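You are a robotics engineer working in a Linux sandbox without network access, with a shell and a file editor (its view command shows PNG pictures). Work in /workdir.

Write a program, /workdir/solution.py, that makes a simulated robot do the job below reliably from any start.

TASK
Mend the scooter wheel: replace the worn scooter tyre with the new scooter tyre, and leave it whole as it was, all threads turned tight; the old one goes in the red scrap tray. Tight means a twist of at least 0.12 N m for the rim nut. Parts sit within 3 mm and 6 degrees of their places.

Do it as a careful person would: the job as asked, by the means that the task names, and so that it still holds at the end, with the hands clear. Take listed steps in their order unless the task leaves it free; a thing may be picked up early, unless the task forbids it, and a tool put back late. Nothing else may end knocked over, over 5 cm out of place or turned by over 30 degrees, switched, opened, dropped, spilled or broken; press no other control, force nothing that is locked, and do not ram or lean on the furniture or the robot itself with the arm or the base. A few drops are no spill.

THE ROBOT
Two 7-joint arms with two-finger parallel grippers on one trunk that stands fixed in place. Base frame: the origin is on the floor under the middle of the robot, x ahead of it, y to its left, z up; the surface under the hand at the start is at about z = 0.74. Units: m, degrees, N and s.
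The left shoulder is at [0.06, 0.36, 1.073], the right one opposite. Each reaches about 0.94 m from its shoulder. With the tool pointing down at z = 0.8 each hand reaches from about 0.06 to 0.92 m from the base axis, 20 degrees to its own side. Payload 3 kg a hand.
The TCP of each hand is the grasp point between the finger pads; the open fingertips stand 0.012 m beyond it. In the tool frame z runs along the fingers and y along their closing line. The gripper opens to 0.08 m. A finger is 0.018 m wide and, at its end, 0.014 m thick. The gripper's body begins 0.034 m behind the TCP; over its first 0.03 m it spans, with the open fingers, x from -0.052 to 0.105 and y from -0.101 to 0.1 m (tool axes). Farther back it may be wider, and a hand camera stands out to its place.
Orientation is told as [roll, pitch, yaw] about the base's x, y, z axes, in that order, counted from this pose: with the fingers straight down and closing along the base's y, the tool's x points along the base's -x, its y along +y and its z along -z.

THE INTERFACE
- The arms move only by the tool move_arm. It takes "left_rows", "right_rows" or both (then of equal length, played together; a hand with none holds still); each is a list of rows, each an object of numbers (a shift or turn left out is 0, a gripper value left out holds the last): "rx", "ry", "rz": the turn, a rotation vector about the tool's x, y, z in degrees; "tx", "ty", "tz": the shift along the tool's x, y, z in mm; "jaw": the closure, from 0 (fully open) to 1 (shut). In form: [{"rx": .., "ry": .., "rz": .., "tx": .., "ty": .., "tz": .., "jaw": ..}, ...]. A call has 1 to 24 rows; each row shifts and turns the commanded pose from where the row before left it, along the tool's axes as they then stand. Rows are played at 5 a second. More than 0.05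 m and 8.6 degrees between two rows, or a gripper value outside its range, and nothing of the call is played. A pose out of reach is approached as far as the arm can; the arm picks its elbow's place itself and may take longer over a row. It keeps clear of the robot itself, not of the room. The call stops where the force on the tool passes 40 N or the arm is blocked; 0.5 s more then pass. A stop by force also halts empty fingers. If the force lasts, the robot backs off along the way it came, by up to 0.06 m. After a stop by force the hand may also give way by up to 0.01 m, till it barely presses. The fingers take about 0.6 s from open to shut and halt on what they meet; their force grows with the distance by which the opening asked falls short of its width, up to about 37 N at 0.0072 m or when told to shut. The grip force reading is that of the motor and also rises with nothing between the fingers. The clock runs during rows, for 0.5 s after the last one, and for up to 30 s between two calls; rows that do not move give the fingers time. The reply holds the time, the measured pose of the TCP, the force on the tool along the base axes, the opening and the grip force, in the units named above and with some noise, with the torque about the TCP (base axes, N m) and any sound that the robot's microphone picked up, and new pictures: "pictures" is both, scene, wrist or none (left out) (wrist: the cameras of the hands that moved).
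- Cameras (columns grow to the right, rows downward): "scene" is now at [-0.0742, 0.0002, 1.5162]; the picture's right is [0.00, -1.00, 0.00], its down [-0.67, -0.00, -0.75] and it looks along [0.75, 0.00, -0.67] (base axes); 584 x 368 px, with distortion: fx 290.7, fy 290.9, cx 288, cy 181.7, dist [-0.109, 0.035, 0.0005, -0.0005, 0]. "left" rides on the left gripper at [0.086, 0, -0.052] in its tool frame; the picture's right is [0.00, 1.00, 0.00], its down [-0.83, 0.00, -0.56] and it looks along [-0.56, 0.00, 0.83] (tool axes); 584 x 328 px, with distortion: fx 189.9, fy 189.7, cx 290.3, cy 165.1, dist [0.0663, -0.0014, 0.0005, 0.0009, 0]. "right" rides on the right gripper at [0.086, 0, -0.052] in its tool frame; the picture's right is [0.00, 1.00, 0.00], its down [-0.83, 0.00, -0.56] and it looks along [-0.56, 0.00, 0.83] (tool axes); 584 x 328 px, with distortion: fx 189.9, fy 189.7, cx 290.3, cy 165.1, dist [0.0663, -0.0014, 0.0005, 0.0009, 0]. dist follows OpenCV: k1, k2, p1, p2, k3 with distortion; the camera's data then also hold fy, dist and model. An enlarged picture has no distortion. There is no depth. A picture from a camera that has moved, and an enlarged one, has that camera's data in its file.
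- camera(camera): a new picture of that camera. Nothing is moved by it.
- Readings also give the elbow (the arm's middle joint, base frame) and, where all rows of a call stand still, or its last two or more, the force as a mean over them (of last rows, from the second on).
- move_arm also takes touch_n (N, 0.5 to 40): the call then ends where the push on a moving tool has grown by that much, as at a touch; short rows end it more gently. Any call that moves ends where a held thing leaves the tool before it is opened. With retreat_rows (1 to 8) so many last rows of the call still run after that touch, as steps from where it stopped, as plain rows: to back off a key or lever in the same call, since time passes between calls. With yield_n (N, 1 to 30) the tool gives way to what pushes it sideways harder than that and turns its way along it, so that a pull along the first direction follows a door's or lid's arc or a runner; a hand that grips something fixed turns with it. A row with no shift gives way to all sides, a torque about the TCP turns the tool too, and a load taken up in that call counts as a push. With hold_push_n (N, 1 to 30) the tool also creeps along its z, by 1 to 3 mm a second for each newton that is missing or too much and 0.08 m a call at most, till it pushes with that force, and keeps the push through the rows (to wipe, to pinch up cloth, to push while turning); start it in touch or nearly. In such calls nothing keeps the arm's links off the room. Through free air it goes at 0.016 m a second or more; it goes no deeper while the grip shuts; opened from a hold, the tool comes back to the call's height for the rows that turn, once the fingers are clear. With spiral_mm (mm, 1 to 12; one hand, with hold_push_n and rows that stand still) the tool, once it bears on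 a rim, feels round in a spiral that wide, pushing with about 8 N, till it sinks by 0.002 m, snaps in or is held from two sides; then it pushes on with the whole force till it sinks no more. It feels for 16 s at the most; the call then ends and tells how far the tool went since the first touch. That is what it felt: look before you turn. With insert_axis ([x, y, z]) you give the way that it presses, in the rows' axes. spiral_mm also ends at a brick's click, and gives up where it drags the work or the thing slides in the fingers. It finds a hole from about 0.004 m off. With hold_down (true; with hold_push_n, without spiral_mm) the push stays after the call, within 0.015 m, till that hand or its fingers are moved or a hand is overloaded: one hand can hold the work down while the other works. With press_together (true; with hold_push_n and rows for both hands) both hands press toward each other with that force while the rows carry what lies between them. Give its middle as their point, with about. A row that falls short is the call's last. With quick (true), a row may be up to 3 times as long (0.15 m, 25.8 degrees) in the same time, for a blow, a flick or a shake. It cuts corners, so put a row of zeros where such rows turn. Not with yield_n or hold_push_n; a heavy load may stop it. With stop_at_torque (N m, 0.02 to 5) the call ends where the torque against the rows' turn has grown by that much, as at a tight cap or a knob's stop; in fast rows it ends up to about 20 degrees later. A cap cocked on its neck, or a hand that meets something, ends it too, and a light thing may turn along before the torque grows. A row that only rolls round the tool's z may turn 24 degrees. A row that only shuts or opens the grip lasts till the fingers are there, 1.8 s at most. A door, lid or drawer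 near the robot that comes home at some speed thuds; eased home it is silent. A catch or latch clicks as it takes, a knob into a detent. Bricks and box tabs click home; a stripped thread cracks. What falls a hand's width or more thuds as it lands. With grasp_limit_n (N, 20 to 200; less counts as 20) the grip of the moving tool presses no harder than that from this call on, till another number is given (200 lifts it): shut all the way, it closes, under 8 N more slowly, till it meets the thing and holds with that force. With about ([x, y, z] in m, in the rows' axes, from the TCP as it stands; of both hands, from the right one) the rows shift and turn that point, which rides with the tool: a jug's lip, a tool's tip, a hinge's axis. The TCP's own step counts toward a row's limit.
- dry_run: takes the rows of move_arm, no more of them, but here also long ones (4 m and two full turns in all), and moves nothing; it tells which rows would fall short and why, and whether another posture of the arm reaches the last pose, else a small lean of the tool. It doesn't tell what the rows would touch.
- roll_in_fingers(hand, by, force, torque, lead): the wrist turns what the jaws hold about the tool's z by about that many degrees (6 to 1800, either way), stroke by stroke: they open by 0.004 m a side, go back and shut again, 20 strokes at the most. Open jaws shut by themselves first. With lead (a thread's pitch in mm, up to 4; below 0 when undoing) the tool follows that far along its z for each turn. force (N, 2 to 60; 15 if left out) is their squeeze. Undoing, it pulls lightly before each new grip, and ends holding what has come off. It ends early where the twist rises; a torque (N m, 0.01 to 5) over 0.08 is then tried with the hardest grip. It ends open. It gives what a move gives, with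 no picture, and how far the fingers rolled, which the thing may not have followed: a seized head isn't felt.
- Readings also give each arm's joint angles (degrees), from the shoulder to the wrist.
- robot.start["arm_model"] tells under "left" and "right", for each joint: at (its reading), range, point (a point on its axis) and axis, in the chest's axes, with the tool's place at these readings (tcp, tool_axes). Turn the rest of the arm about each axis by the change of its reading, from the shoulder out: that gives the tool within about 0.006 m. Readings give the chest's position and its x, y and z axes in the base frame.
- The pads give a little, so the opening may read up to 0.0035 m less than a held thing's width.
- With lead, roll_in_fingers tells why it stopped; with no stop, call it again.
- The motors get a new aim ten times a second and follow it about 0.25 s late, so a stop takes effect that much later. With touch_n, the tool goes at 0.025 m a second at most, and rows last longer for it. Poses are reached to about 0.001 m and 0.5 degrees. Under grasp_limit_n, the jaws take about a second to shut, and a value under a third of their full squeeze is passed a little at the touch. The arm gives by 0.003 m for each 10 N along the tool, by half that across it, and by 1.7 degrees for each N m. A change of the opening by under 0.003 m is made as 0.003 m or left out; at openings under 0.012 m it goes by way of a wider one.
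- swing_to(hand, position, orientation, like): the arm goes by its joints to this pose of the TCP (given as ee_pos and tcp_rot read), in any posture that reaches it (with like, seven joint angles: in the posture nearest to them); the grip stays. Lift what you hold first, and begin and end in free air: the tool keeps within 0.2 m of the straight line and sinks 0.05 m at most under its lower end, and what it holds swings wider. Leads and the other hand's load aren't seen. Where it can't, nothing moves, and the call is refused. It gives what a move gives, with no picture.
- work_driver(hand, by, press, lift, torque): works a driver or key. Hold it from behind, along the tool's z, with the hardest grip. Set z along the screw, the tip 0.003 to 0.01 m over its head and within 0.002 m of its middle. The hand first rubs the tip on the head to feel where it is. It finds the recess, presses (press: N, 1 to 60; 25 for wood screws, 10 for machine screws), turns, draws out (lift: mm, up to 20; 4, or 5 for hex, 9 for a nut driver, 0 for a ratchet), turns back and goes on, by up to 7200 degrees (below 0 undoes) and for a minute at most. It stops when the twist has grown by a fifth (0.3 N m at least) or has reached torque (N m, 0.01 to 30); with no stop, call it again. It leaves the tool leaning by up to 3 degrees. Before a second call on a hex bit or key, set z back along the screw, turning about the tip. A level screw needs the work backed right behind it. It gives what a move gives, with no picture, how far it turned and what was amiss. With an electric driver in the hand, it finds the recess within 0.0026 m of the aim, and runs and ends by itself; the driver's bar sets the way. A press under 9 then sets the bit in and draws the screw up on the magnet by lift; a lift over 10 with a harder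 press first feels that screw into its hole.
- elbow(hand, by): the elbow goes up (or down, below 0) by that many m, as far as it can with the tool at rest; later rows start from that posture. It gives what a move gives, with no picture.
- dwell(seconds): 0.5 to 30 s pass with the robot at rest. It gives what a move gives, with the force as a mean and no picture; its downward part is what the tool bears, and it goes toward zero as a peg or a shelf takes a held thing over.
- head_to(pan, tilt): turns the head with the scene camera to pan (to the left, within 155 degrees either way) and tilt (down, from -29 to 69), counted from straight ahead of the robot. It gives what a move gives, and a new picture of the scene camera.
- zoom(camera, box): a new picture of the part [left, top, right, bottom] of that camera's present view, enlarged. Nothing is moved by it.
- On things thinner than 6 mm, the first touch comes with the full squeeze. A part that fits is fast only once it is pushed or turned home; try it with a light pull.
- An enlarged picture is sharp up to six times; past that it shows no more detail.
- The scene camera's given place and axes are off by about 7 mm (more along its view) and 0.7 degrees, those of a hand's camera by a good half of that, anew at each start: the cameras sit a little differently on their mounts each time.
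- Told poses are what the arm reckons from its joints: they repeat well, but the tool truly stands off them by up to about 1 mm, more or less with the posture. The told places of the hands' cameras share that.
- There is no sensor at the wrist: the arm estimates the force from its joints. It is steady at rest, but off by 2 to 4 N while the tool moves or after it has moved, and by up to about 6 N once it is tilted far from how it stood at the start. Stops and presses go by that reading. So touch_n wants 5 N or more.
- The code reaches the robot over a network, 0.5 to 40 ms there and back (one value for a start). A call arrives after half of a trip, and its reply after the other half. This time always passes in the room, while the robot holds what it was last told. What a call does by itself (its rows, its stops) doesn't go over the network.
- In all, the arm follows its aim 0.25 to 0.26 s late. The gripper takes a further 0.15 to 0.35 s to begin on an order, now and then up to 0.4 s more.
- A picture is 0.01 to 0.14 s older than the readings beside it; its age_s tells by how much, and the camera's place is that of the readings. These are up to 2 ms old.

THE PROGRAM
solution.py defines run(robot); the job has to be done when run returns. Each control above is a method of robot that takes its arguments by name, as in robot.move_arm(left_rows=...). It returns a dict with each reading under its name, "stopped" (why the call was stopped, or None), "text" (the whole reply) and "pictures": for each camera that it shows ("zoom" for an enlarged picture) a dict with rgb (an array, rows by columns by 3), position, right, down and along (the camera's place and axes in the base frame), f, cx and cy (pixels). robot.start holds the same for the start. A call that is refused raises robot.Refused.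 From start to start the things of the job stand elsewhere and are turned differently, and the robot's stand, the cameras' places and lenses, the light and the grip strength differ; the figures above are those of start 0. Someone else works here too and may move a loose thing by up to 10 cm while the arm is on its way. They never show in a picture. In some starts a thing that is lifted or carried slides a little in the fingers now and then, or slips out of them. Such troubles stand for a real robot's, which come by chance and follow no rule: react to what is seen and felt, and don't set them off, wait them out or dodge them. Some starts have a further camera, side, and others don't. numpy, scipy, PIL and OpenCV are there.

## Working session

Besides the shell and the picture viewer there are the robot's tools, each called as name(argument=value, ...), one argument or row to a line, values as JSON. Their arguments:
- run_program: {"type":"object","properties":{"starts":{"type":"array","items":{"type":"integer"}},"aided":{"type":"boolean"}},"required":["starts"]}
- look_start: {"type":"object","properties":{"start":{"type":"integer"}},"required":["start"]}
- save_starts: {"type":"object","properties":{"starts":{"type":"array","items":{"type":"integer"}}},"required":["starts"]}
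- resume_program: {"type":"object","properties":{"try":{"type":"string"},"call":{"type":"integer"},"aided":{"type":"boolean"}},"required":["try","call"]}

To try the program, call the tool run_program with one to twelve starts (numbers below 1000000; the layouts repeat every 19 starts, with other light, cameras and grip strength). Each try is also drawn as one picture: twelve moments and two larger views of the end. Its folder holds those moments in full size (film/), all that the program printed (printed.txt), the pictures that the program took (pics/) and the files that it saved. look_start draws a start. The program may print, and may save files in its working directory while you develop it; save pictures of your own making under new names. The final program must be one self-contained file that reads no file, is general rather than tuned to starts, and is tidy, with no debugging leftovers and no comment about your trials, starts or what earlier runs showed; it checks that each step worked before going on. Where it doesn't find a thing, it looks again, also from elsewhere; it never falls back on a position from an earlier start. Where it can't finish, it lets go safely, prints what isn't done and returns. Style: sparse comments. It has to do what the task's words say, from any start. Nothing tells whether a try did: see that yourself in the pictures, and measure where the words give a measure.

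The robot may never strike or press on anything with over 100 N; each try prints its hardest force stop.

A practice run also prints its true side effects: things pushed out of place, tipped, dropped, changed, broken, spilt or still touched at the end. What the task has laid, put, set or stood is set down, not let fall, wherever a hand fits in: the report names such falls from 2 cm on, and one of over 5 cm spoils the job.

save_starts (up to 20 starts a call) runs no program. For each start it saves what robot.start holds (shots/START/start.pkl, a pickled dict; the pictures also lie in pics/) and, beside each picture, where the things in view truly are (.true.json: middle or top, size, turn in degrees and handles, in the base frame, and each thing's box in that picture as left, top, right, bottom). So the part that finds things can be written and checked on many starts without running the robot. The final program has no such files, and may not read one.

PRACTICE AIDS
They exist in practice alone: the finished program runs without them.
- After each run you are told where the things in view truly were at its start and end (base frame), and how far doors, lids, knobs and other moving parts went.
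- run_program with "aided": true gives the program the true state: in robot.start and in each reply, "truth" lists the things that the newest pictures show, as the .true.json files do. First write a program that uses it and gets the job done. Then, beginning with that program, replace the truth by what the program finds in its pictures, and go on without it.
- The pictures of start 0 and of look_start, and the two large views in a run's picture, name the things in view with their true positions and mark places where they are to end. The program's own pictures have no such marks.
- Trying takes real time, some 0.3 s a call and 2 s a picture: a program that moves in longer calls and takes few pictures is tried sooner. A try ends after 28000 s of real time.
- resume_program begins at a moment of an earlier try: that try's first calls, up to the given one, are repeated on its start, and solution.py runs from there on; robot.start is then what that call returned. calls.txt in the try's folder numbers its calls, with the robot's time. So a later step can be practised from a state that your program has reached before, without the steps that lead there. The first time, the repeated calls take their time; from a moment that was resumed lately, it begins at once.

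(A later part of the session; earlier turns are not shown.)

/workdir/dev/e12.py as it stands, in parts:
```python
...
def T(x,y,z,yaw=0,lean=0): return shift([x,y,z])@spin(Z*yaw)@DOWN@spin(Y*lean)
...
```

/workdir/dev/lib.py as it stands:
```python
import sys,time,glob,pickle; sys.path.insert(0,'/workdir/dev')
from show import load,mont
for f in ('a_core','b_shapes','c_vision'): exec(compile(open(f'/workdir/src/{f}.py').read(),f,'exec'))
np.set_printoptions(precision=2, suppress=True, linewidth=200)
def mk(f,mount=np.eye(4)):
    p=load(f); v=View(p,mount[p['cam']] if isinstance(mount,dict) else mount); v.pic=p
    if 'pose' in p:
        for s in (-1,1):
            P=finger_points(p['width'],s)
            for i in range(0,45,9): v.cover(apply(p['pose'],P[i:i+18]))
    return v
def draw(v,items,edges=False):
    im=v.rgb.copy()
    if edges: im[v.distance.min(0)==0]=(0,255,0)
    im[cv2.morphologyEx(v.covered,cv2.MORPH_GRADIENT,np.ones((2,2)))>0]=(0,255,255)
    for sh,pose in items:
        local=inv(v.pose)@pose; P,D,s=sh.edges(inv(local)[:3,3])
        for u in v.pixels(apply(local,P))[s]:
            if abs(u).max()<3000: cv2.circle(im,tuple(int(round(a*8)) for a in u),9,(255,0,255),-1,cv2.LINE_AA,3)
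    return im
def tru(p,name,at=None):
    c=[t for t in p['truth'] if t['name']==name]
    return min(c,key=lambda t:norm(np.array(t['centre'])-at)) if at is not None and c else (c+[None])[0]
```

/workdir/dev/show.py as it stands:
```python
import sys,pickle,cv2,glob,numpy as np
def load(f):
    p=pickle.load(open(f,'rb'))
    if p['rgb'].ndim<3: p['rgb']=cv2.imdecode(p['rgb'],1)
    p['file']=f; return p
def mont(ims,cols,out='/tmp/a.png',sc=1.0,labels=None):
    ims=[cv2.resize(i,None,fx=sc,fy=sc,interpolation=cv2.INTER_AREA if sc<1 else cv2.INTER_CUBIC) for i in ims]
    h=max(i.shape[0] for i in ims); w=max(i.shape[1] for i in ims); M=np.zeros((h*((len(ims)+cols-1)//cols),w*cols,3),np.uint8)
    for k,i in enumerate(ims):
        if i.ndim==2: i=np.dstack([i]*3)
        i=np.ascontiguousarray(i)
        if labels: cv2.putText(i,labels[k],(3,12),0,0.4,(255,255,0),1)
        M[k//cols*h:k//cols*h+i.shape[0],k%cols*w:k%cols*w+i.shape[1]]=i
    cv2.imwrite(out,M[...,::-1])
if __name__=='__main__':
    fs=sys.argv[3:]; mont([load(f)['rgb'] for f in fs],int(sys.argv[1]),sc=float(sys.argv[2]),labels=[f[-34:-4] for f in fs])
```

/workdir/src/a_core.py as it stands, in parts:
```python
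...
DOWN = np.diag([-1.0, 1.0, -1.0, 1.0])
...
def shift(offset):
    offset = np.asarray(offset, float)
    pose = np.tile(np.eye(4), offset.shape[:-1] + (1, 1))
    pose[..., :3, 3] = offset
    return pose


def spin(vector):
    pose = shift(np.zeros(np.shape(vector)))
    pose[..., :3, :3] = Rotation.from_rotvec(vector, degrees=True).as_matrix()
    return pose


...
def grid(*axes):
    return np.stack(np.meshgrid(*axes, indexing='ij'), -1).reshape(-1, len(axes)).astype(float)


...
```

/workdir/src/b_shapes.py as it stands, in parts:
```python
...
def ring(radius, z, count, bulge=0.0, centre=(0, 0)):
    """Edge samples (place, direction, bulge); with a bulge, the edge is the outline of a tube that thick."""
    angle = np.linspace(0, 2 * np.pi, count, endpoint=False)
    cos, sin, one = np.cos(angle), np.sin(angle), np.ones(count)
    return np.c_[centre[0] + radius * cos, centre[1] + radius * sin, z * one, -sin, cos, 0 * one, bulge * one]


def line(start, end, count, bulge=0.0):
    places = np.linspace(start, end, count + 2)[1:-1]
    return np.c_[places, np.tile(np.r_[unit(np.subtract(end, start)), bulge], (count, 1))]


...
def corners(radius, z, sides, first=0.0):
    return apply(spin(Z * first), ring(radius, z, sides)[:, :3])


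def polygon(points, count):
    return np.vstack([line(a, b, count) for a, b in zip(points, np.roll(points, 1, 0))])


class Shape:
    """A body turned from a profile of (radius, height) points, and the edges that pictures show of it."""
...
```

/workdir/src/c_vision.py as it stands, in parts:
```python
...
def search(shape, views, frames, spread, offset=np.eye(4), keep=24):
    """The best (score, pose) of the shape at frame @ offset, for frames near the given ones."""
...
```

View /workdir/start0/pics/000_scene.png

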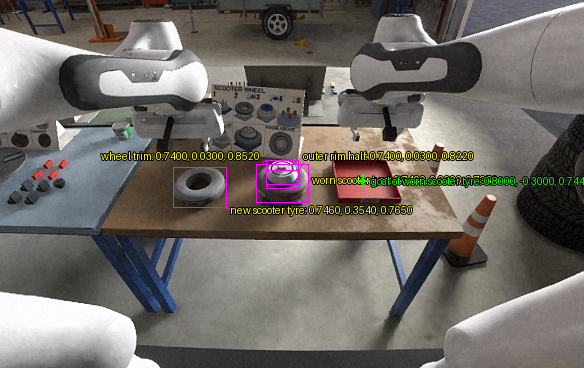

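```bash
cd /workdir && ls runs/014_start2 runs/014_start2/film | head -120; cat runs/014_start2/log.txt | cut -c1-260 | tail -90; cat dev/mock.py
```

```text
runs/014_start2:
000_scene.pkl
001_scenez.pkl
002_scenew.pkl
003_cal_high.pkl
004_cal.pkl
005_cal_high.pkl
006_cal.pkl
007_cal.pkl
008_cal.pkl
009_trim_lift.pkl
010_trim_low.pkl
011_trim_parked.pkl
012_nuts_on.pkl
013_undo.pkl
014_undo.pkl
015_undo.pkl
016_nut_lift.pkl
017_nut_low.pkl
018_nut_parked.pkl
019_nuts_on.pkl
020_undo.pkl
021_undo.pkl
022_undo.pkl
023_nut_lift.pkl
024_nut_low.pkl
025_nut_parked.pkl
026_nuts_on.pkl
027_undo.pkl
028_undo.pkl
029_undo.pkl
030_nut_lift.pkl
031_nut_low.pkl
032_nut_parked.pkl
033_nuts_on.pkl
034_undo.pkl
035_undo.pkl
036_undo.pkl
037_nut_lift.pkl
038_nut_low.pkl
039_nut_parked.pkl
040_rim_on.pkl
041_rim_lift.pkl
042_rim_low.pkl
043_rim_parked.pkl
044_worn_on.pkl
045_worn_lift.pkl
046_tray.pkl
047_worn_low.pkl
048_worn_low_wide.pkl
049_tray2.pkl
050_worn_tray.pkl
051_scene_mid.pkl
052_new.pkl
053_new_lift.pkl
054_new_over.pkl
055_new_in.pkl
056_new_on.pkl
057_rim_table.pkl
058_rim_lift.pkl
059_rim_over.pkl
060_rim_in.pkl
061_rim_back.pkl
062_nut_table.pkl
063_nut_table_wide.pkl
064_nut_table.pkl
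065_nut_table_wide.pkl
066_nut_table.pkl
067_nut_table2.pkl
068_nut_lift.pkl
069_nut_over.pkl
070_nut_in.pkl
071_do.pkl
072_do.pkl
073_do.pkl
074_lost_wide.pkl
075_lost_scene.pkl
calls.txt
film
film.png
log.txt
pics
printed.txt
solution.py

runs/014_start2/film:
00_0s.png
01_20s.png
02_47s.png
03_89s.png
04_114s.png
05_148s.png
06_198s.png
07_245s.png
08_318s.png
09_445s.png
10_557s.png
11_685s.png
  undo 3 {'name': 'rim nut', 'centre': [0.764, 0.054, 0.839], 'size': [0.019, 0.019, 0.022], 'yaw': 150.0, 'tilt': 0, 'foot_top_z': [0.828, 0.85]}
  undo 7 {'name': 'rim nut', 'centre': [0.764, 0.054, 0.843], 'size': [0.019, 0.019, 0.022], 'yaw': 30.0, 'tilt': 0, 'foot_top_z': [0.832, 0.854]}
  undo 8 {'name': 'rim nut', 'centre': [0.764, 0.054, 0.843], 'size': [0.019, 0.019, 0.022], 'yaw': -90.0, 'tilt': 0, 'foot_top_z': [0.832, 0.854]}
undone t 122.5 p [0.7636, 0.053, 0.8554] r [0.1, 0.0, -60.0] F [-0.9, -2.8, -1.2] Tz 0.11 w 0.0145 34.2 err [-0.4 -1.   6.4] 
  INHAND nut_lift (array([ 0.3,  1.5, 11.4]), 1, np.float64(90.4)) 0.0145
  INHAND nut_low (array([ 1. , -0. , 10.9]), 1, np.float64(90.0)) 0.0145
set nut t 130.9 p [0.8154, 0.1604, 0.7627] r [0.1, 0.0, -95.0] F [-0.2, 0.4, 2.8] Tz 0.23 w 0.0145 33.8 err [ 0.4  0.4 -1.8] 
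  PARKED {'name': 'rim nut', 'centre': [0.816, 0.162, 0.751], 'size': [0.019, 0.019, 0.022], 'yaw': -5.0, 'tilt': 0, 'foot_top_z': [0.74, 0.762]}
at nut t 141.7 p [0.7641, 0.0061, 0.8487] r [-0.2, 0.3, -180.0] F [0.9, 0.5, 0.2] Tz 0.13 w 0.0215 0.0 err [ 0.1  0.1 -0.3] 
  undo 3 {'name': 'rim nut', 'centre': [0.764, 0.006, 0.839], 'size': [0.019, 0.019, 0.022], 'yaw': 151.0, 'tilt': 0, 'foot_top_z': [0.828, 0.85]}
  undo 7 {'name': 'rim nut', 'centre': [0.764, 0.006, 0.843], 'size': [0.019, 0.019, 0.022], 'yaw': 30.0, 'tilt': 0, 'foot_top_z': [0.832, 0.854]}
  undo 8 {'name': 'rim nut', 'centre': [0.764, 0.006, 0.843], 'size': [0.019, 0.019, 0.022], 'yaw': -90.0, 'tilt': 0, 'foot_top_z': [0.832, 0.854]}
undone t 199.7 p [0.7633, 0.0054, 0.8567] r [0.0, 0.5, -59.4] F [-0.2, -2.3, -0.7] Tz 0.06 w 0.0145 34.3 err [-0.7 -0.6  7.7] 
  INHAND nut_lift (array([ 0.3,  0.9, 13. ]), 1, np.float64(89.8)) 0.0145
  INHAND nut_low (array([ 0.4,  1. , 13.5]), 1, np.float64(89.9)) 0.0145
set nut t 208.7 p [0.6847, 0.1701, 0.7642] r [0.0, 0.2, -59.9] F [0.6, -0.3, 0.0] Tz 0.18 w 0.0145 33.9 err [-0.3  0.1 -0.3] 
  PARKED {'name': 'rim nut', 'centre': [0.685, 0.171, 0.751], 'size': [0.019, 0.019, 0.022], 'yaw': 30.0, 'tilt': 0, 'foot_top_z': [0.74, 0.762]}
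at nut t 220.2 p [0.7156, 0.0052, 0.849] r [-0.1, 0.3, -179.9] F [1.8, -0.3, -0.3] Tz 0.12 w 0.0215 0.0 err [-0.4 -0.8  0. ] 
  undo 3 {'name': 'rim nut', 'centre': [0.716, 0.006, 0.839], 'size': [0.019, 0.019, 0.022], 'yaw': 150.0, 'tilt': 0, 'foot_top_z': [0.828, 0.85]}
  undo 7 {'name': 'rim nut', 'centre': [0.716, 0.006, 0.843], 'size': [0.019, 0.019, 0.022], 'yaw': 31.0, 'tilt': 0, 'foot_top_z': [0.832, 0.854]}
  undo 8 {'name': 'rim nut', 'centre': [0.716, 0.006, 0.843], 'size': [0.019, 0.019, 0.022], 'yaw': -90.0, 'tilt': 0, 'foot_top_z': [0.832, 0.854]}
undone t 278.8 p [0.7148, 0.0053, 0.8564] r [0.1, 0.2, -59.9] F [-0.2, -0.5, -0.5] Tz 0.14 w 0.0145 34.2 err [-1.2 -0.7  7.4] 
  INHAND nut_lift (array([ 0.2,  1.6, 12.7]), 1, np.float64(90.3)) 0.0145
  INHAND nut_low (array([-0.2,  1.4, 12.3]), 1, np.float64(90.0)) 0.0145
set nut t 287.4 p [0.6407, 0.145, 0.764] r [0.0, -0.2, -60.0] F [2.1, 1.7, 0.4] Tz 0.14 w 0.0145 34.0 err [ 0.7 -0.  -0.5] 
  PARKED {'name': 'rim nut', 'centre': [0.642, 0.146, 0.751], 'size': [0.019, 0.019, 0.022], 'yaw': 30.0, 'tilt': 0, 'foot_top_z': [0.74, 0.762]}
at nut t 299.2 p [0.716, 0.0537, 0.8485] r [-0.1, 0.0, -179.8] F [0.9, 1.0, 0.1] Tz 0.21 w 0.0215 0.1 err [ 0.  -0.3 -0.5] 
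  undo 3 {'name': 'rim nut', 'centre': [0.716, 0.054, 0.838], 'size': [0.019, 0.019, 0.022], 'yaw': 151.0, 'tilt': 0, 'foot_top_z': [0.827, 0.849]}
  undo 7 {'name': 'rim nut', 'centre': [0.716, 0.054, 0.842], 'size': [0.019, 0.019, 0.022], 'yaw': 31.0, 'tilt': 0, 'foot_top_z': [0.831, 0.853]}
  undo 8 {'name': 'rim nut', 'centre': [0.716, 0.054, 0.843], 'size': [0.019, 0.019, 0.022], 'yaw': -89.0, 'tilt': 0, 'foot_top_z': [0.832, 0.854]}
undone t 356.4 p [0.7153, 0.0531, 0.8553] r [0.0, 0.0, -59.6] F [-2.0, -1.1, -1.2] Tz -0.05 w 0.0145 34.0 err [-0.7 -0.9  6.3] 
  INHAND nut_lift (array([ 0.7,  1.7, 12.5]), 1, np.float64(90.7)) 0.0145
  INHAND nut_low (array([ 0.9,  0.7, 14.7]), 0, np.float64(90.7)) 0.0145
set nut t 364.9 p [0.6456, 0.2001, 0.7657] r [0.1, 0.3, -60.1] F [0.6, -0.2, -1.5] Tz 0.17 w 0.0145 33.5 err [0.6 0.1 1.2] 
  PARKED {'name': 'rim nut', 'centre': [0.646, 0.201, 0.751], 'size': [0.019, 0.019, 0.022], 'yaw': 30.0, 'tilt': 0, 'foot_top_z': [0.74, 0.762]}
rim grip t 376.5 p [0.7401, 0.029, 0.8381] r [-0.1, -0.2, 0.3] F [0.0, 0.0, 0.3] Tz 0.17 w 0.0295 34.1 err [ 0.1 -1.   0.3] 
rim up t 378.4 p [0.7403, 0.0295, 0.8581] r [-0.2, -0.2, 0.3] F [0.8, 0.8, -2.7] Tz -0.12 w 0.0295 34.0 err [ 0.3 -0.5 20.3] 
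  INHAND rim_lift (array([ 0.2,  1.7, 16.9]), 0, np.float64(-89.8)) 0.0295
  INHAND rim_low (array([-1.1,  0.4, 16.1]), 0, np.float64(-90.0)) 0.0295
set rim t 387.1 p [0.6351, -0.1152, 0.7705] r [-0.1, 0.2, 20.0] F [1.3, 0.9, -2.3] Tz 0.06 w 0.0295 33.9 err [ 0.1 -0.2  0.7] 
  PARKED {'name': 'outer rim half', 'centre': [0.635, -0.114, 0.754], 'size': [0.126, 0.126, 0.028], 'yaw': -70.0, 'tilt': 0, 'foot_top_z': [0.74, 0.768]}
spare 0.07666335819481884 [ 0.2939  0.0955 -0.9511]
in bore t 409.2 p [0.7394, 0.0298, 0.8246] r [0.2, 17.9, -161.6] F [0.5, 1.3, 0.7] Tz -0.19 w 0.056 0.1 err [-0.6 -0.2  3.1] 
spread t 415.2 p [0.7399, 0.03, 0.8248] r [0.2, 17.9, -161.6] F [-1.0, -1.1, -2.1] Tz -0.17 w 0.0732 0.1 err [-0.1  0.   3.3] 
tyre up t 417.1 p [0.7402, 0.0297, 0.8476] r [0.2, 17.8, -161.6] F [-1.7, -0.6, -7.8] Tz -0.31 w 0.0732 0.1 err [ 0.2 -0.3 26.1] 
  INHAND worn_lift (array([-8.7,  0.1, 28.7]), 0, np.float64(71.1)) 0.0732
  INHAND worn_low (array([-9.1,  0.3, 29.1]), 0, np.float64(71.6)) 0.0732
in tray t 428.9 p [0.8006, -0.3002, 0.7991] r [0.2, 18.0, -175.0] F [0.0, 0.9, -1.6] Tz -0.2 w 0.0732 0.1 err [ 0.6 -0.2  3.6] 
{'name': 'worn scooter tyre', 'centre': [0.8, -0.301, 0.769], 'size': [0.198, 0.198, 0.05], 'yaw': -103.0, 'tilt': 0, 'foot_top_z': [0.744, 0.794]}
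spread t 457.3 p [0.7512, 0.2933, 0.7913] r [0.0, 20.1, 179.5] F [0.7, -2.1, -1.7] Tz 0.17 w 0.073 0.0 err [ 0.2 -0.7 -0.2] 
  INHAND new_lift (array([-9.7, -1. , 25.1]), 0, np.float64(1.5)) 0.073
  INHAND new_over (array([-9.6, -1.8, 24.8]), 0, np.float64(2.0)) 0.073
above new t 468.2 p [0.7398, 0.0306, 0.8456] r [0.1, 20.0, 165.5] F [2.2, -1.0, -5.8] Tz 0.22 w 0.073 0.0 err [-0.2  0.6 -0.9] 
insert new t 471.5 p [0.7407, 0.0294, 0.8215] r [0.1, 20.0, 165.0] F [1.4, -0.6, -2.6] Tz 0.18 w 0.073 0.1 err [ 0.7 -0.6  0. ] 
  INHAND new_in (array([-9.2, -1.7, 24.9]), 0, np.float64(2.0)) 0.073
  TYRE {'name': 'new scooter tyre', 'centre': [0.741, 0.031, 0.795], 'size': [0.198, 0.198, 0.05], 'yaw': 166.0, 'tilt': 0, 'foot_top_z': [0.77, 0.82]}
rim grip t 488.2 p [0.6348, -0.1138, 0.7697] r [0.0, -0.1, 20.2] F [0.8, -0.5, -0.9] Tz 0.06 w 0.0295 33.7 err [-0.2  0.2 -0.1] 
  INHAND rim_lift (array([-0.3,  1. , 15.6]), 0, np.float64(-90.7)) 0.0295
  INHAND rim_over (array([ 0.3,  1. , 15.6]), 0, np.float64(-90.3)) 0.0295
above rim t 496.9 p [0.7403, 0.0296, 0.8606] r [0.3, -0.1, 0.3] F [2.7, -3.6, -2.0] Tz 0.14 w 0.0295 34.1 err [ 0.3 -0.4 -0.2] 
insert rim t 499.9 p [0.7403, 0.0297, 0.8413] r [0.0, -0.1, -0.2] F [3.1, -4.5, -3.1] Tz -0.08 w 0.0297 34.4 err [ 0.3 -0.3  3.5] 
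0491, -0.3289, 1.379]
left joints allow a turn about the tool's z of: [250.0, -110.0]
the left tool went since the first touch: [-0.0001, -0.0014, -0.0014]
chest position: [-0.0, 0.0002, 1.0728]
chest axes: [[1.0, 0.0, 0.0001], [0.0, 1.0, -0.0002], [-0.0001, 0.0002, 1.0]]
head pan, tilt: [1.4, 40.7]
SPIRAL rim t 517.5 p [0.7402, 0.0282, 0.8358] r [-0.1, 0.2, 3.8] F [2.8, 11.8, 5.3] Tz 0.0 w 0.0295 34.1 err [ 0.2 -1.8 -2. ] 
insert rim t 518.4 p [0.7397, 0.0283, 0.8358] r [-0.1, 0.1, 3.8] F [0.4, 1.5, 0.4] Tz -0.2 w 0.0297 34.3 err [-0.3 -1.7 -2. ] 
  INHAND rim_in (array([ 0.6,  0.8, 13.8]), 0, np.float64(-93.8)) 0.0297
  RIM {'name': 'outer rim half', 'centre': [0.739, 0.029, 0.822], 'size': [0.126, 0.126, 0.028], 'yaw': -90.0, 'tilt': 0, 'foot_top_z': [0.808, 0.836]}
MOVED rim nut [0.815 0.16 ] {'name': 'rim nut', 'centre': [0.832, 0.113, 0.751], 'size': [0.019, 0.019, 0.022], 'yaw': -3.0, 'tilt': 0, 'foot_top_z': [0.74, 0.762]}
MOVED rim nut [0.832 0.113] {'name': 'rim nut', 'centre': [0.836, 0.099, 0.751], 'size': [0.019, 0.019, 0.022], 'yaw': -3.0, 'tilt': 0, 'foot_top_z': [0.74, 0.762]}
nut grip t 538.7 p [0.8264, 0.1062, 0.8211] r [0.5, 0.2, -127.7] F [2.6, 0.6, 0.2] Tz 0.14 w 0.0 25.9 err [-9.6  7.2 56.6] 
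  INHAND nut_lift (array([ 0.3, 11.6, 66.6]), 0, np.float64(126.8)) 0.0
  INHAND nut_over (array([-75.2, -39.1, 135.4]), 0, np.float64(-63.2)) 0.0
above nut t 548.7 p [0.7638, 0.0536, 0.8674] r [0.2, -0.3, 60.0] F [1.8, 0.3, -2.0] Tz 0.18 w 0.0 26.8 err [-0.2 -0.4 -0.1] 
insert nut t 550.6 p [0.7644, 0.0537, 0.8536] r [-0.1, 0.1, 60.0] F [2.1, 0.7, -1.9] Tz 0.12 w 0.0 26.5 err [ 0.4 -0.3 -2.9] 
  INHAND nut_in (array([-75.2, -39.2, 102.5]), 0, np.float64(-63.0)) 0.0
  do 0 [0.74, 0.762] [0.0001 0.0009 0.8552]
  do 3 [0.74, 0.762] [0.0002 0.0003 0.8532]
  do 7 [0.74, 0.762] [0.0003 0.0002 0.8501]
  fine 0.0075 [(0, -0.01), (0, 0.23), (0, 0.13), (0, 0.16), (0, 0.16), (0, 0.0), (0, 0.25), (0, 0.28), (0, 0.17), (0, 0.06), (0, 0.08), (0, 0.11), (0, 0.13), (0, 0.26), (0, 0.02), (0, 0.23), (0, 0.37), (0, 0.14), (0, 0.12), (0, 0.16)]
  fine 0.0075 [(0, 0.18), (0, 0.32), (0, 0.23), (0, 0.13), (0, 0.18), (0, 0.05), (0, 0.23), (0, 0.13), (0, 0.21), (0, 0.04), (0, 0.09), (0, 0.13), (0, 0.13), (0, 0.15), (0, 0.17), (0, 0.08), (0, 0.13), (0, 0.08), (0, 0.22), (0, 0.14)]
  fine 0.0075 [(0, 0.11), (0, 0.28), (0, 0.25), (0, 0.22), (0, 0.06), (0, 0.06), (0, 0.16), (0, 0.01), (0, 0.03), (0, 0.07), (0, -0.01), (0, 0.19), (0, 0.12), (0, 0.18), (0, 0.18), (0, 0.14), (0, 0.31), (0, 0.28), (0, 0.34), (0, 0.24)]
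MISHAP stopped in row 1 (left hand): the force on the tool passed its limit at 49 N (the readings are from after the stop); the commanded pose is now the measured one rim nut
at t 677.8 p [0.7644, 0.0542, 0.8494] r [0.2, 0.4, 60.6] F [2.2, 0.3, -1.2] Tz 0.12 w 0.0075 28.6  
{'name': 'rim nut', 'centre': [0.685, 0.171, 0.751], 'size': [0.019, 0.019, 0.022], 'yaw': 30.0, 'tilt': 0, 'foot_top_z': [0.74, 0.762]}
{'name': 'rim nut', 'centre': [0.646, 0.201, 0.751], 'size': [0.019, 0.019, 0.022], 'yaw': 30.0, 'tilt': 0, 'foot_top_z': [0.74, 0.762]}
{'name': 'rim nut', 'centre': [0.642, 0.146, 0.751], 'size': [0.019, 0.019, 0.022], 'yaw': 30.0, 'tilt': 0, 'foot_top_z': [0.74, 0.762]}
import pickle,sys,os,json,glob,numpy as np
from scipy.spatial.transform import Rotation as Rot
class Mock:
    class Refused(Exception): pass
    def __init__(s,n):
        s.start=pickle.load(open(f'/workdir/shots/{n}/start.pkl','rb')); j=json.load(open(glob.glob(f'/workdir/shots/{n}/pics/*scene.true.json')[0]))
        s.start['truth']=[v for v in j.values() if isinstance(v,list)][0]; s.st=dict(s.start); s.h='left'
    def move_arm(s,left_rows=None,right_rows=None,**k):
        h='left' if left_rows else 'right'; s.h=h; D=np.diag([-1.,1,-1]); R=Rot.from_euler('xyz',s.st[h+'_tcp_rot'],degrees=True).as_matrix()@D; p=np.array(s.st[h+'_ee_pos'])
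        rows=left_rows or right_rows; assert len(rows)<=24; json.dumps(rows)
        for r in rows:
            t=np.array([r.get(a,0) for a in('tx','ty','tz')])/1000; v=np.array([r.get(a,0.) for a in('rx','ry','rz')]); assert np.linalg.norm(t)<=.05 and (np.linalg.norm(v)<=8.6 or not v[:2].any())
            p=p+R@t; R=R@Rot.from_rotvec(v,degrees=True).as_matrix()
        s.st[h+'_ee_pos']=p.round(4).tolist(); s.st[h+'_tcp_rot']=Rot.from_matrix(R@D).as_euler('xyz',degrees=True).round(1).tolist(); s.st['time_s']+=len(rows)*.2+.5
        return dict(s.st)
    def camera(s,camera):
        p=s.st[s.h+'_ee_pos']
        return dict(stopped=None,text='',pictures=s.start['pictures'],truth=s.start['truth']+[dict(name=n,centre=[*p[:2],.75],yaw=0,tilt=0,foot_top_z=0) for n in('rim nut','wheel trim','outer rim half')])
    def zoom(s,camera,box):
        assert box[2]>box[0]+20 and box[3]>box[1]+20,box
        r=s.camera(camera); r['pictures']={'zoom':r['pictures'][camera]}; return r
src=open('/workdir/solution.py').read(); os.makedirs('/tmp/mock',exist_ok=True); os.chdir('/tmp/mock'); g={}; exec(compile(src,'/workdir/solution.py','exec'),g); g['run'](Mock(int(sys.argv[1])))
```

```bash
cd /workdir && python3 dev/show.py 3 1.0 runs/014_start{0,1,3,5,6,7}/001_scenez.pkl runs/014_start{4,5,9}/*lost_scene.pkl runs/014_start{4,5,9}/*lost_wide.pkl
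```

```text
(no output)
```

View /tmp/a.png

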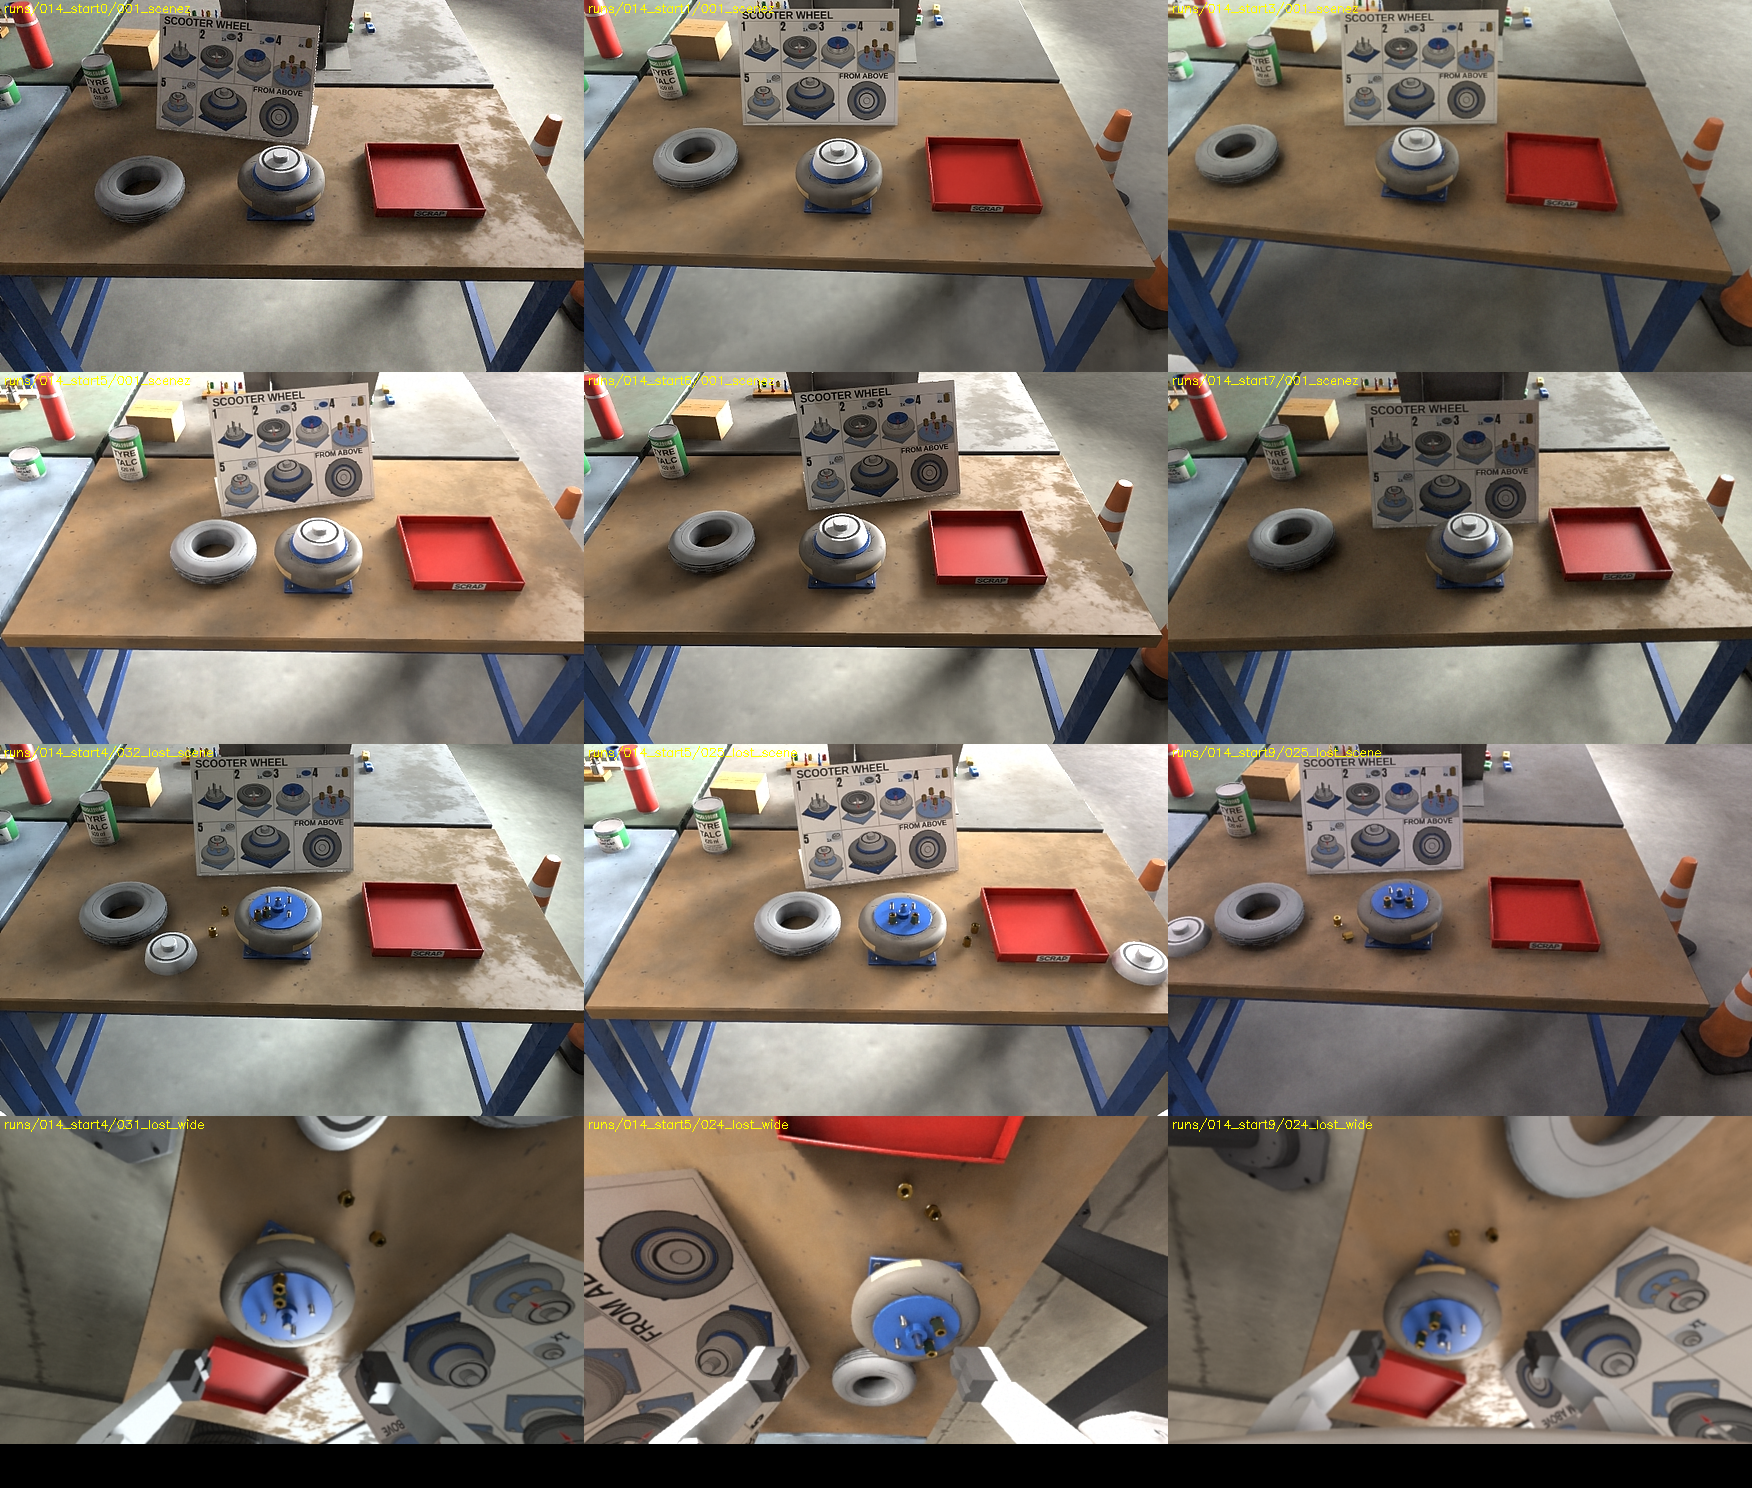

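```bash
cd /workdir && cat dev/t4.py; cat dev/t5.py; cat dev/t3.py | head -40
```

```text
__name__='x'; exec(open('/workdir/dev/t3.py').read())
it=[];nt=[];ims=[]
for s in (0,1,2,3,8,13,14,7):
    for f in glob.glob(f'runs/014_start{s}/*worn_on.pkl'): it.append((mk(f,M[s]),M[s]['wheel']@shift(Z*0.03)))
    for f in glob.glob(f'runs/014_start{s}/*_new.pkl')+glob.glob(f'runs/014_start{s}/*_new_lift.pkl')+glob.glob(f'runs/014_start{s}/*scenez.pkl'):
        v=mk(f,M[s]); c=np.array(tru(v.pic,'new scooter tyre')['centre'])-Z*.025
        sc,P=search(TYRE,[v],shift(c),(3,3,0,0,0,0)); it.append((v,P)); print('%.2f'%sc,(P[:2,3]-c[:2])*1000,end=' ')
        if s==1: ims.append(draw(v,[(TYRE,P)],True))
    print()
print('tyre',scan(it,np.arange(44,70,.25),np.arange(-4,56,.5)))
for bl in (18,20,22,25): print('tyre out',bl,scan(it,np.arange(66,84,.25),np.arange(18,34,.5),1,bl))
for s in (0,1,2,3,4,6,8,9,13,14,7):
    for f in sorted(glob.glob(f'runs/014_start{s}/*nut_parked.pkl'))[:3]:
        v=mk(f,M[s]); t=tru(v.pic,'rim nut',v.pic['pose'][:3,3]); c=np.array(t['centre'])-Z*.011
        sc,P=search(NUT,[v],shift(c)@spin(grid([0],[0],range(0,60,10))),(2,2,0,0,0,8)); nt.append((v,P)); print('%.2f'%sc,(P[:2,3]-c[:2])*1000,'%.0f'%wrap(heading(P[:3,0])-t['yaw']-30,60),end=' | ')
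    if s in (1,6,9): ims.append(draw(v,[(NUT,P)],True))
    print()
print('nut',scan(nt,np.arange(3,11,.1),np.arange(-2,25,.2)))
mont(ims,3)
exec(open('/workdir/dev/lib.py').read())
M=pickle.load(open('dev/mounts.pkl','rb')); print()
def f6(m): return np.r_[m[:3,3]*1000,Rotation.from_matrix(m[:3,:3]).as_rotvec(degrees=True)]
for name,tag,sh,h,spread in (('rim nut','nut',NUT,0.0245,(1.5,.3,1.5,.5,3,1)),('wheel trim','trim',TRIM,0.0425,(1.5,.3,1.5,.5,3,0)),('outer rim half','rim',RIM,0.0298,(1.5,.3,1.5,.5,3,2))):
  R=[]
  for s in M:
    r=[]
    for f in sorted(glob.glob(f'runs/014_start{s}/0[0-4]*_{tag}_l*.pkl'))[:4]:
        v=mk(f,M[s]); T=v.pic['pose']; off=inv(shift(Z*h)@DOWN); sc,P=search(sh,[v],T,spread,off)
        t=tru(v.pic,name,T[:3,3]); e=T[:3,:3].T@((P@sh.middle)[:3,3]-t['centre'])*1000
        r.append(np.r_[sc,f6(inv(T@off)@P),e])
    R+=r
    if tag=='nut': print(s,np.mean(r,0),np.std(r,0)[:7])
  R=np.array(R); print(name,'min',R[:,0].min().round(2),'mean',R.mean(0),'std',R.std(0))
exec(open('/workdir/dev/lib.py').read())
from scipy.ndimage import maximum_filter
M=pickle.load(open('dev/mounts.pkl','rb'))
def scan(items,rs,zs,n=8,bulge=0,centre=(0,0)):
    G=grid(rs,zs); a=np.linspace(0,2*np.pi,48,endpoint=False); tot=0
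    P=np.stack([G[:,:1]*np.cos(a)+centre[0],G[:,:1]*np.sin(a)+centre[1],G[:,1:]+0*a],-1)/1000; D=np.c_[-np.sin(a),np.cos(a),0*a]
    for v,pose in items:
        local=inv(v.pose)@pose; Q=P+bulge/1000*unit(np.cross(D,inv(local)[:3,3]-P))
        u,al,_=v.trace(Q,D,local); c,r=np.moveaxis(np.clip(u+.5,0,v.size-1).astype(int),-1,0); k=np.round(np.arctan2(al[...,1],al[...,0])*12/np.pi).astype(int)%12
        tot=tot+(np.maximum(0,1-(v.distance[k,r,c]/1.8)**2)*v.inside(u)).mean(1)
    S=(tot/len(items)).reshape(len(rs),len(zs)); pk=np.flatnonzero(S==maximum_filter(S,(7,15))); pk=pk[np.argsort(-S.ravel()[pk])][:n]
    return [(*G[k].round(2).tolist(),round(float(S.ravel()[k]),2)) for k in pk]
if __name__=='__main__':
    a=pickle.load(open('runs/012_start0/pics.pkl','rb'))
    vs=[View(a[k],M[0]['right']) for k in ('u2','u3','u4')]
    sh=Shape([(54,0),(57,0),(50,26),(47,26)],ring(57,0,60),ring(54,0,60))
    sc,P=search(sh,vs,shift([0.663,-0.011,1.029])@spin(X*-90),(3,3,3,2,2,0)); print(sc,P[:3,3]*1000)
    print('trim under',scan([(v,P) for v in vs],np.arange(4,60,.25),np.arange(-4,36,.5),10))
    it={'rim':[],'tyre':[],'nut':[]}
    for s in (0,1,2,3,8,13):
        for f in glob.glob(f'runs/014_start{s}/*rim_on.pkl')+glob.glob(f'runs/014_start{s}/*nuts_on.pkl'): it['rim'].append((mk(f,M[s]),M[s]['wheel']@shift(Z*0.068)))
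        for f in glob.glob(f'runs/014_start{s}/*worn_on.pkl')+glob.glob(f'runs/014_start{s}/*rim_on.pkl')+glob.glob(f'runs/014_start{s}/*cal_high.pkl'): it['tyre'].append((mk(f,M[s]),M[s]['wheel']@shift(Z*0.03)))
    b=pickle.load(open('runs/008_start0/pics.pkl','rb')); it['tyre']+=[(View(b[k],M[0]['left']),M[0]['wheel']@shift(Z*0.03)) for k in ('t0z','t1z','t0','t1')]
    print('rim',scan(it['rim'],np.arange(4,66,.25),np.arange(8,48,.5)))
    print('tyre',scan(it['tyre'],np.arange(44,70,.25),np.arange(10,56,.5)))
    for bl in (20,22,25,28): print('tyre out',bl,scan(it['tyre'],np.arange(66,84,.25),np.arange(18,34,.5),1,bl))
    v=View(a['u0'],M[0]['right']); t=tru(a['u0'],'outer rim half'); print(t)
    sh=Shape([(7,12),(62.5,12),(62.5,16),(7,16)],ring(63,12,60),*[ring(4.7,12,12,centre=c) for c in STUDS])
    sc,P=search(sh,[v],shift(np.array(t['centre'])-Y*0.014)@spin(X*-90),(3,3,1,1,1,3)); print(sc,P[:3,3]*1000)
    print('rim under',scan([(v,P)],np.arange(4,66,.25),np.arange(-4,20,.5)))
```

```bash
cd /workdir && cat > dev/t6.py <<'E'
exec(open('/workdir/dev/lib.py').read())
M=pickle.load(open('dev/mounts.pkl','rb')); ims=[]
for s in (0,1,3,5):
    f=sorted(glob.glob(f'runs/014_start{s}/0[0-4]*_nut_l*.pkl'))[0]
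    v=mk(f,M[s]); T=v.pic['pose']; off=inv(shift(Z*0.0245)@DOWN); sc,P=search(NUT,[v],T,(1.5,.3,1.5,.5,3,1),off)
    t=tru(v.pic,'rim nut',T[:3,3]); Q=T@off; Q[:3,3]=np.array(t['centre'])-Z*0.011
    ims+=[v.rgb[:,130:450],draw(v,[(NUT,P)],True)[:,130:450],draw(v,[(NUT,Q)])[:,130:450]]; print(sc,(P-Q)[:3,3]*1000)
mont(ims,6)
E
python3 dev/t6.py
```

```text
0.9076068699432707 [-0.14  2.25  1.11]
0.9101273535946169 [-1.16  1.79  1.11]
0.8489533686121312 [-0.61  2.    1.4 ]
0.8595294306380017 [-0.94 -1.99  1.65]
```

View /tmp/a.png

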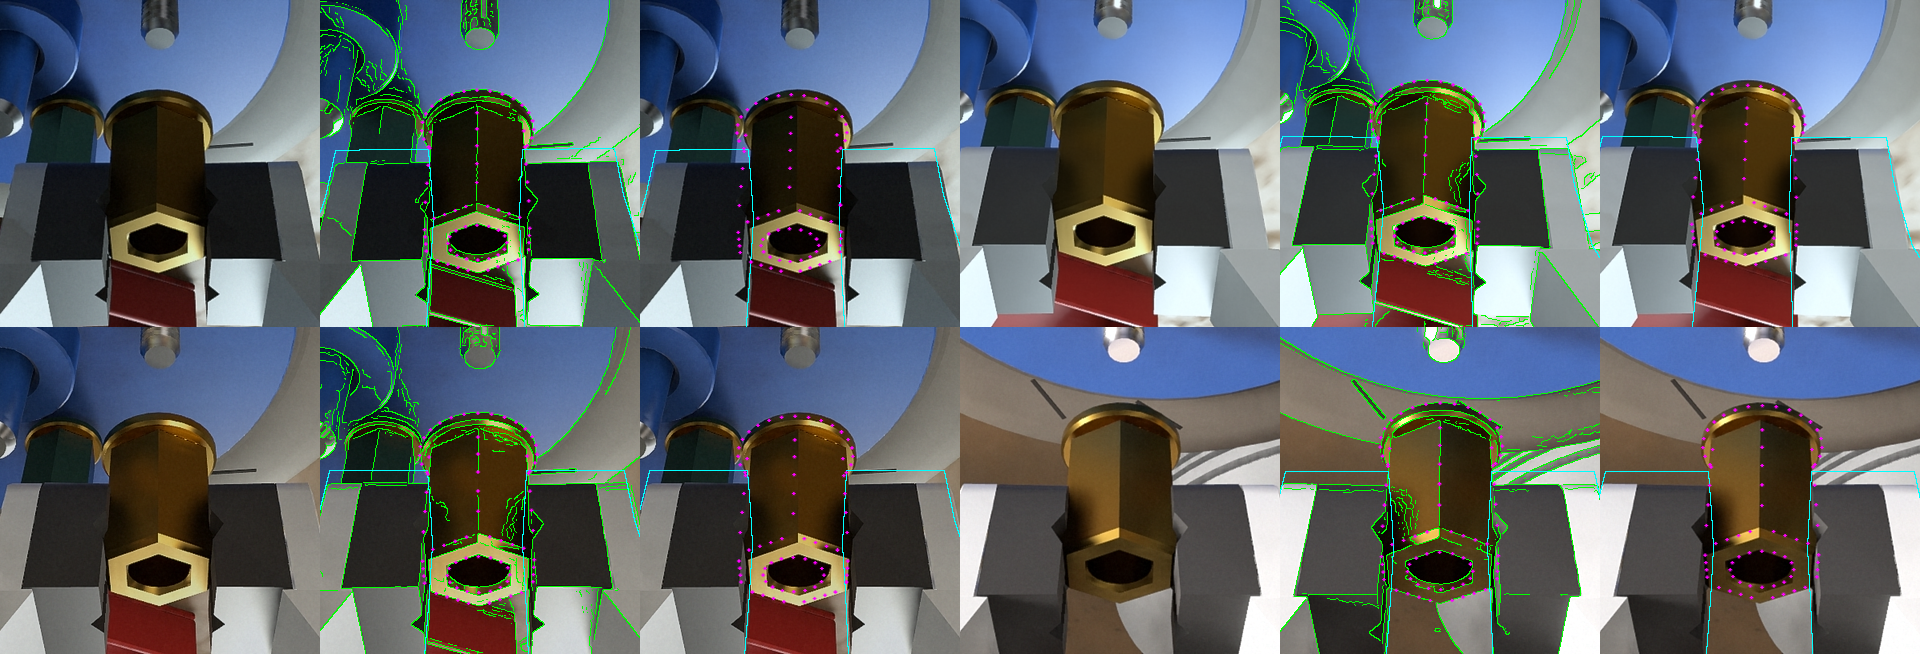

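```bash
cd /workdir && cat > dev/t6.py <<'E'
exec(open('/workdir/dev/lib.py').read())
M=pickle.load(open('dev/mounts.pkl','rb'))
H=[];Tb=[]
for s in M:
    for f in sorted(glob.glob(f'runs/014_start{s}/0[0-4]*_nut_l*.pkl'))[:3]: H.append(mk(f,M[s]))
    for f in sorted(glob.glob(f'runs/014_start{s}/*nut_parked.pkl'))[:2]: Tb.append(mk(f,M[s]))
def test(tag,sh):
    R=[];Q=[]
    for v in H:
        T=v.pic['pose']; off=inv(shift(Z*0.0245)@DOWN); sc,P=search(sh,[v],T,(1.5,.3,1.5,.5,3,1),off,keep=8); t=tru(v.pic,'rim nut',T[:3,3])
        R.append(np.r_[sc,T[:3,:3].T@((P@shift(Z*.011))[:3,3]-t['centre'])*1000,Rotation.from_matrix((inv(T@off)@P)[:3,:3]).as_rotvec(degrees=True)[1]])
    for v in Tb:
        T=v.pic['pose']; t=tru(v.pic,'rim nut',T[:3,3]); c=np.array(t['centre'])-Z*.011
        sc,P=search(sh,[v],shift(c)@spin(grid([0],[0],range(0,60,10))),(2,2,0,0,0,8),keep=8); Q.append(np.r_[sc,T[:3,:3].T@(P[:3,3]-c)*1000])
    print(tag,'hand',np.mean(R,0),np.std(R,0),'table',np.mean(Q,0)[:3],np.std(Q,0)[:3],np.min(Q,0)[0].round(2))
def nut(R1,z1,R2,R3,fl):
    return Shape([(4.2, 0), (9.5, 0), (9.5, 1.6), (7.9, 2.2), (7.9, 20),(7.2,22), (4.2, 22)],*[ring(9.5,z,24) for z in fl],polygon(corners(R3,22,6),3),ring(4.25,0,16),polygon(corners(R2,22,6),4),*[line(a,b,5) for a,b in zip(corners(R1,2,6),corners(R1,z1,6))],period=60)
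test('old',NUT)
for a in ((8.66,20,8.3,4.7,(0,1.5)),(8.66,20,8.66,4.7,(0,1.5)),(8.66,20,8.0,4.7,(0,1.5)),(8.66,20,8.3,5.0,(0,1.5)),(8.66,20,8.3,4.7,(0,))): test(a,nut(*a))
E
time python3 dev/t6.py
```

```text
old hand [ 0.88  1.69  0.01 -1.18 -0.95] [0.03 0.84 0.54 0.64 0.56] table [0.91 0.27 0.03] [0.03 0.63 0.43] 0.84
(8.66, 20, 8.3, 4.7, (0, 1.5)) hand [ 0.87 -1.66 -0.01  1.11  0.41] [0.03 0.39 0.52 0.38 0.88] table [ 0.83 -0.05  0.02] [0.03 0.81 0.43] 0.76
(8.66, 20, 8.66, 4.7, (0, 1.5)) hand [ 0.84 -2.06 -0.01  1.52  0.12] [0.03 0.55 0.51 0.6  2.16] table [0.86 0.63 0.02] [0.03 0.62 0.43] 0.79
(8.66, 20, 8.0, 4.7, (0, 1.5)) hand [ 0.89 -1.14 -0.    0.64 -0.88] [0.03 0.36 0.52 0.42 0.89] table [ 0.88 -0.11  0.03] [0.03 0.64 0.42] 0.8
(8.66, 20, 8.3, 5.0, (0, 1.5)) hand [ 0.91 -1.66 -0.    1.1   0.39] [0.03 0.36 0.53 0.38 0.87] table [ 0.86 -0.24  0.02] [0.03 0.62 0.42] 0.79
(8.66, 20, 8.3, 4.7, (0,)) hand [ 0.88 -1.74  0.    1.17  0.44] [0.04 0.38 0.52 0.39 0.88] table [0.82 0.13 0.01] [0.03 0.84 0.43] 0.77
real	0m27.545s
user	0m26.645s
sys	0m0.753s
```

```bash
cd /workdir && sed -i '$d' dev/t6.py && sed -i '$d' dev/t6.py && cat >> dev/t6.py <<'E'
for a in ((8.66,20,7.8,4.9,(0,1.5)),(8.5,20,8.0,4.9,(0,1.5)),(8.4,20,8.1,4.9,(0,1.5)),(8.3,20,8.1,4.9,(0,1.5)),(8.3,20,8.0,4.9,(0,1.5)),(8.4,20,8.0,4.9,(0.2,1.5)),(8.4,20,8.0,4.9,(0.6,))): test(a,nut(*a))
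E
time python3 dev/t6.py
```

```text
(8.66, 20, 7.8, 4.9, (0, 1.5)) hand [ 0.92 -0.89 -0.    0.42 -1.39] [0.02 0.38 0.52 0.4  0.25] table [ 0.9  -0.06  0.04] [0.03 0.67 0.43] 0.82
(8.5, 20, 8.0, 4.9, (0, 1.5)) hand [ 0.91 -1.17 -0.    0.67 -0.72] [0.03 0.39 0.53 0.39 0.28] table [ 0.9  -0.1   0.04] [0.03 0.65 0.42] 0.82
(8.4, 20, 8.1, 4.9, (0, 1.5)) hand [ 0.9  -1.3  -0.    0.79 -0.46] [0.03 0.33 0.53 0.38 0.92] table [ 0.87 -0.17  0.04] [0.03 0.63 0.41] 0.8
(8.3, 20, 8.1, 4.9, (0, 1.5)) hand [ 0.89 -1.29  0.    0.79 -0.46] [0.03 0.34 0.53 0.39 0.89] table [ 0.86 -0.17  0.04] [0.03 0.64 0.41] 0.8
(8.3, 20, 8.0, 4.9, (0, 1.5)) hand [ 0.89 -1.16  0.    0.66 -0.71] [0.03 0.38 0.52 0.38 0.3 ] table [ 0.88 -0.1   0.04] [0.03 0.66 0.42] 0.8
(8.4, 20, 8.0, 4.9, (0.2, 1.5)) hand [ 0.9  -0.92  0.01  0.53 -0.57] [0.03 0.39 0.52 0.39 0.28] table [ 0.89 -0.07  0.04] [0.03 0.65 0.42] 0.81
(8.4, 20, 8.0, 4.9, (0.6,)) hand [ 0.92  0.02 -0.    0.02 -0.13] [0.03 0.36 0.54 0.39 0.29] table [0.89 0.06 0.03] [0.03 0.63 0.43] 0.81
real	0m31.630s
user	0m30.587s
sys	0m0.696s
```

```bash
cd /workdir && python3 dev/show.py 3 0.8 runs/014_start{2,0,7}/*_tray.pkl runs/014_start{2,0,7}/*_tray2.pkl runs/014_start{2,0,7}/*worn_low_wide.pkl
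```

```text
(no output)
```

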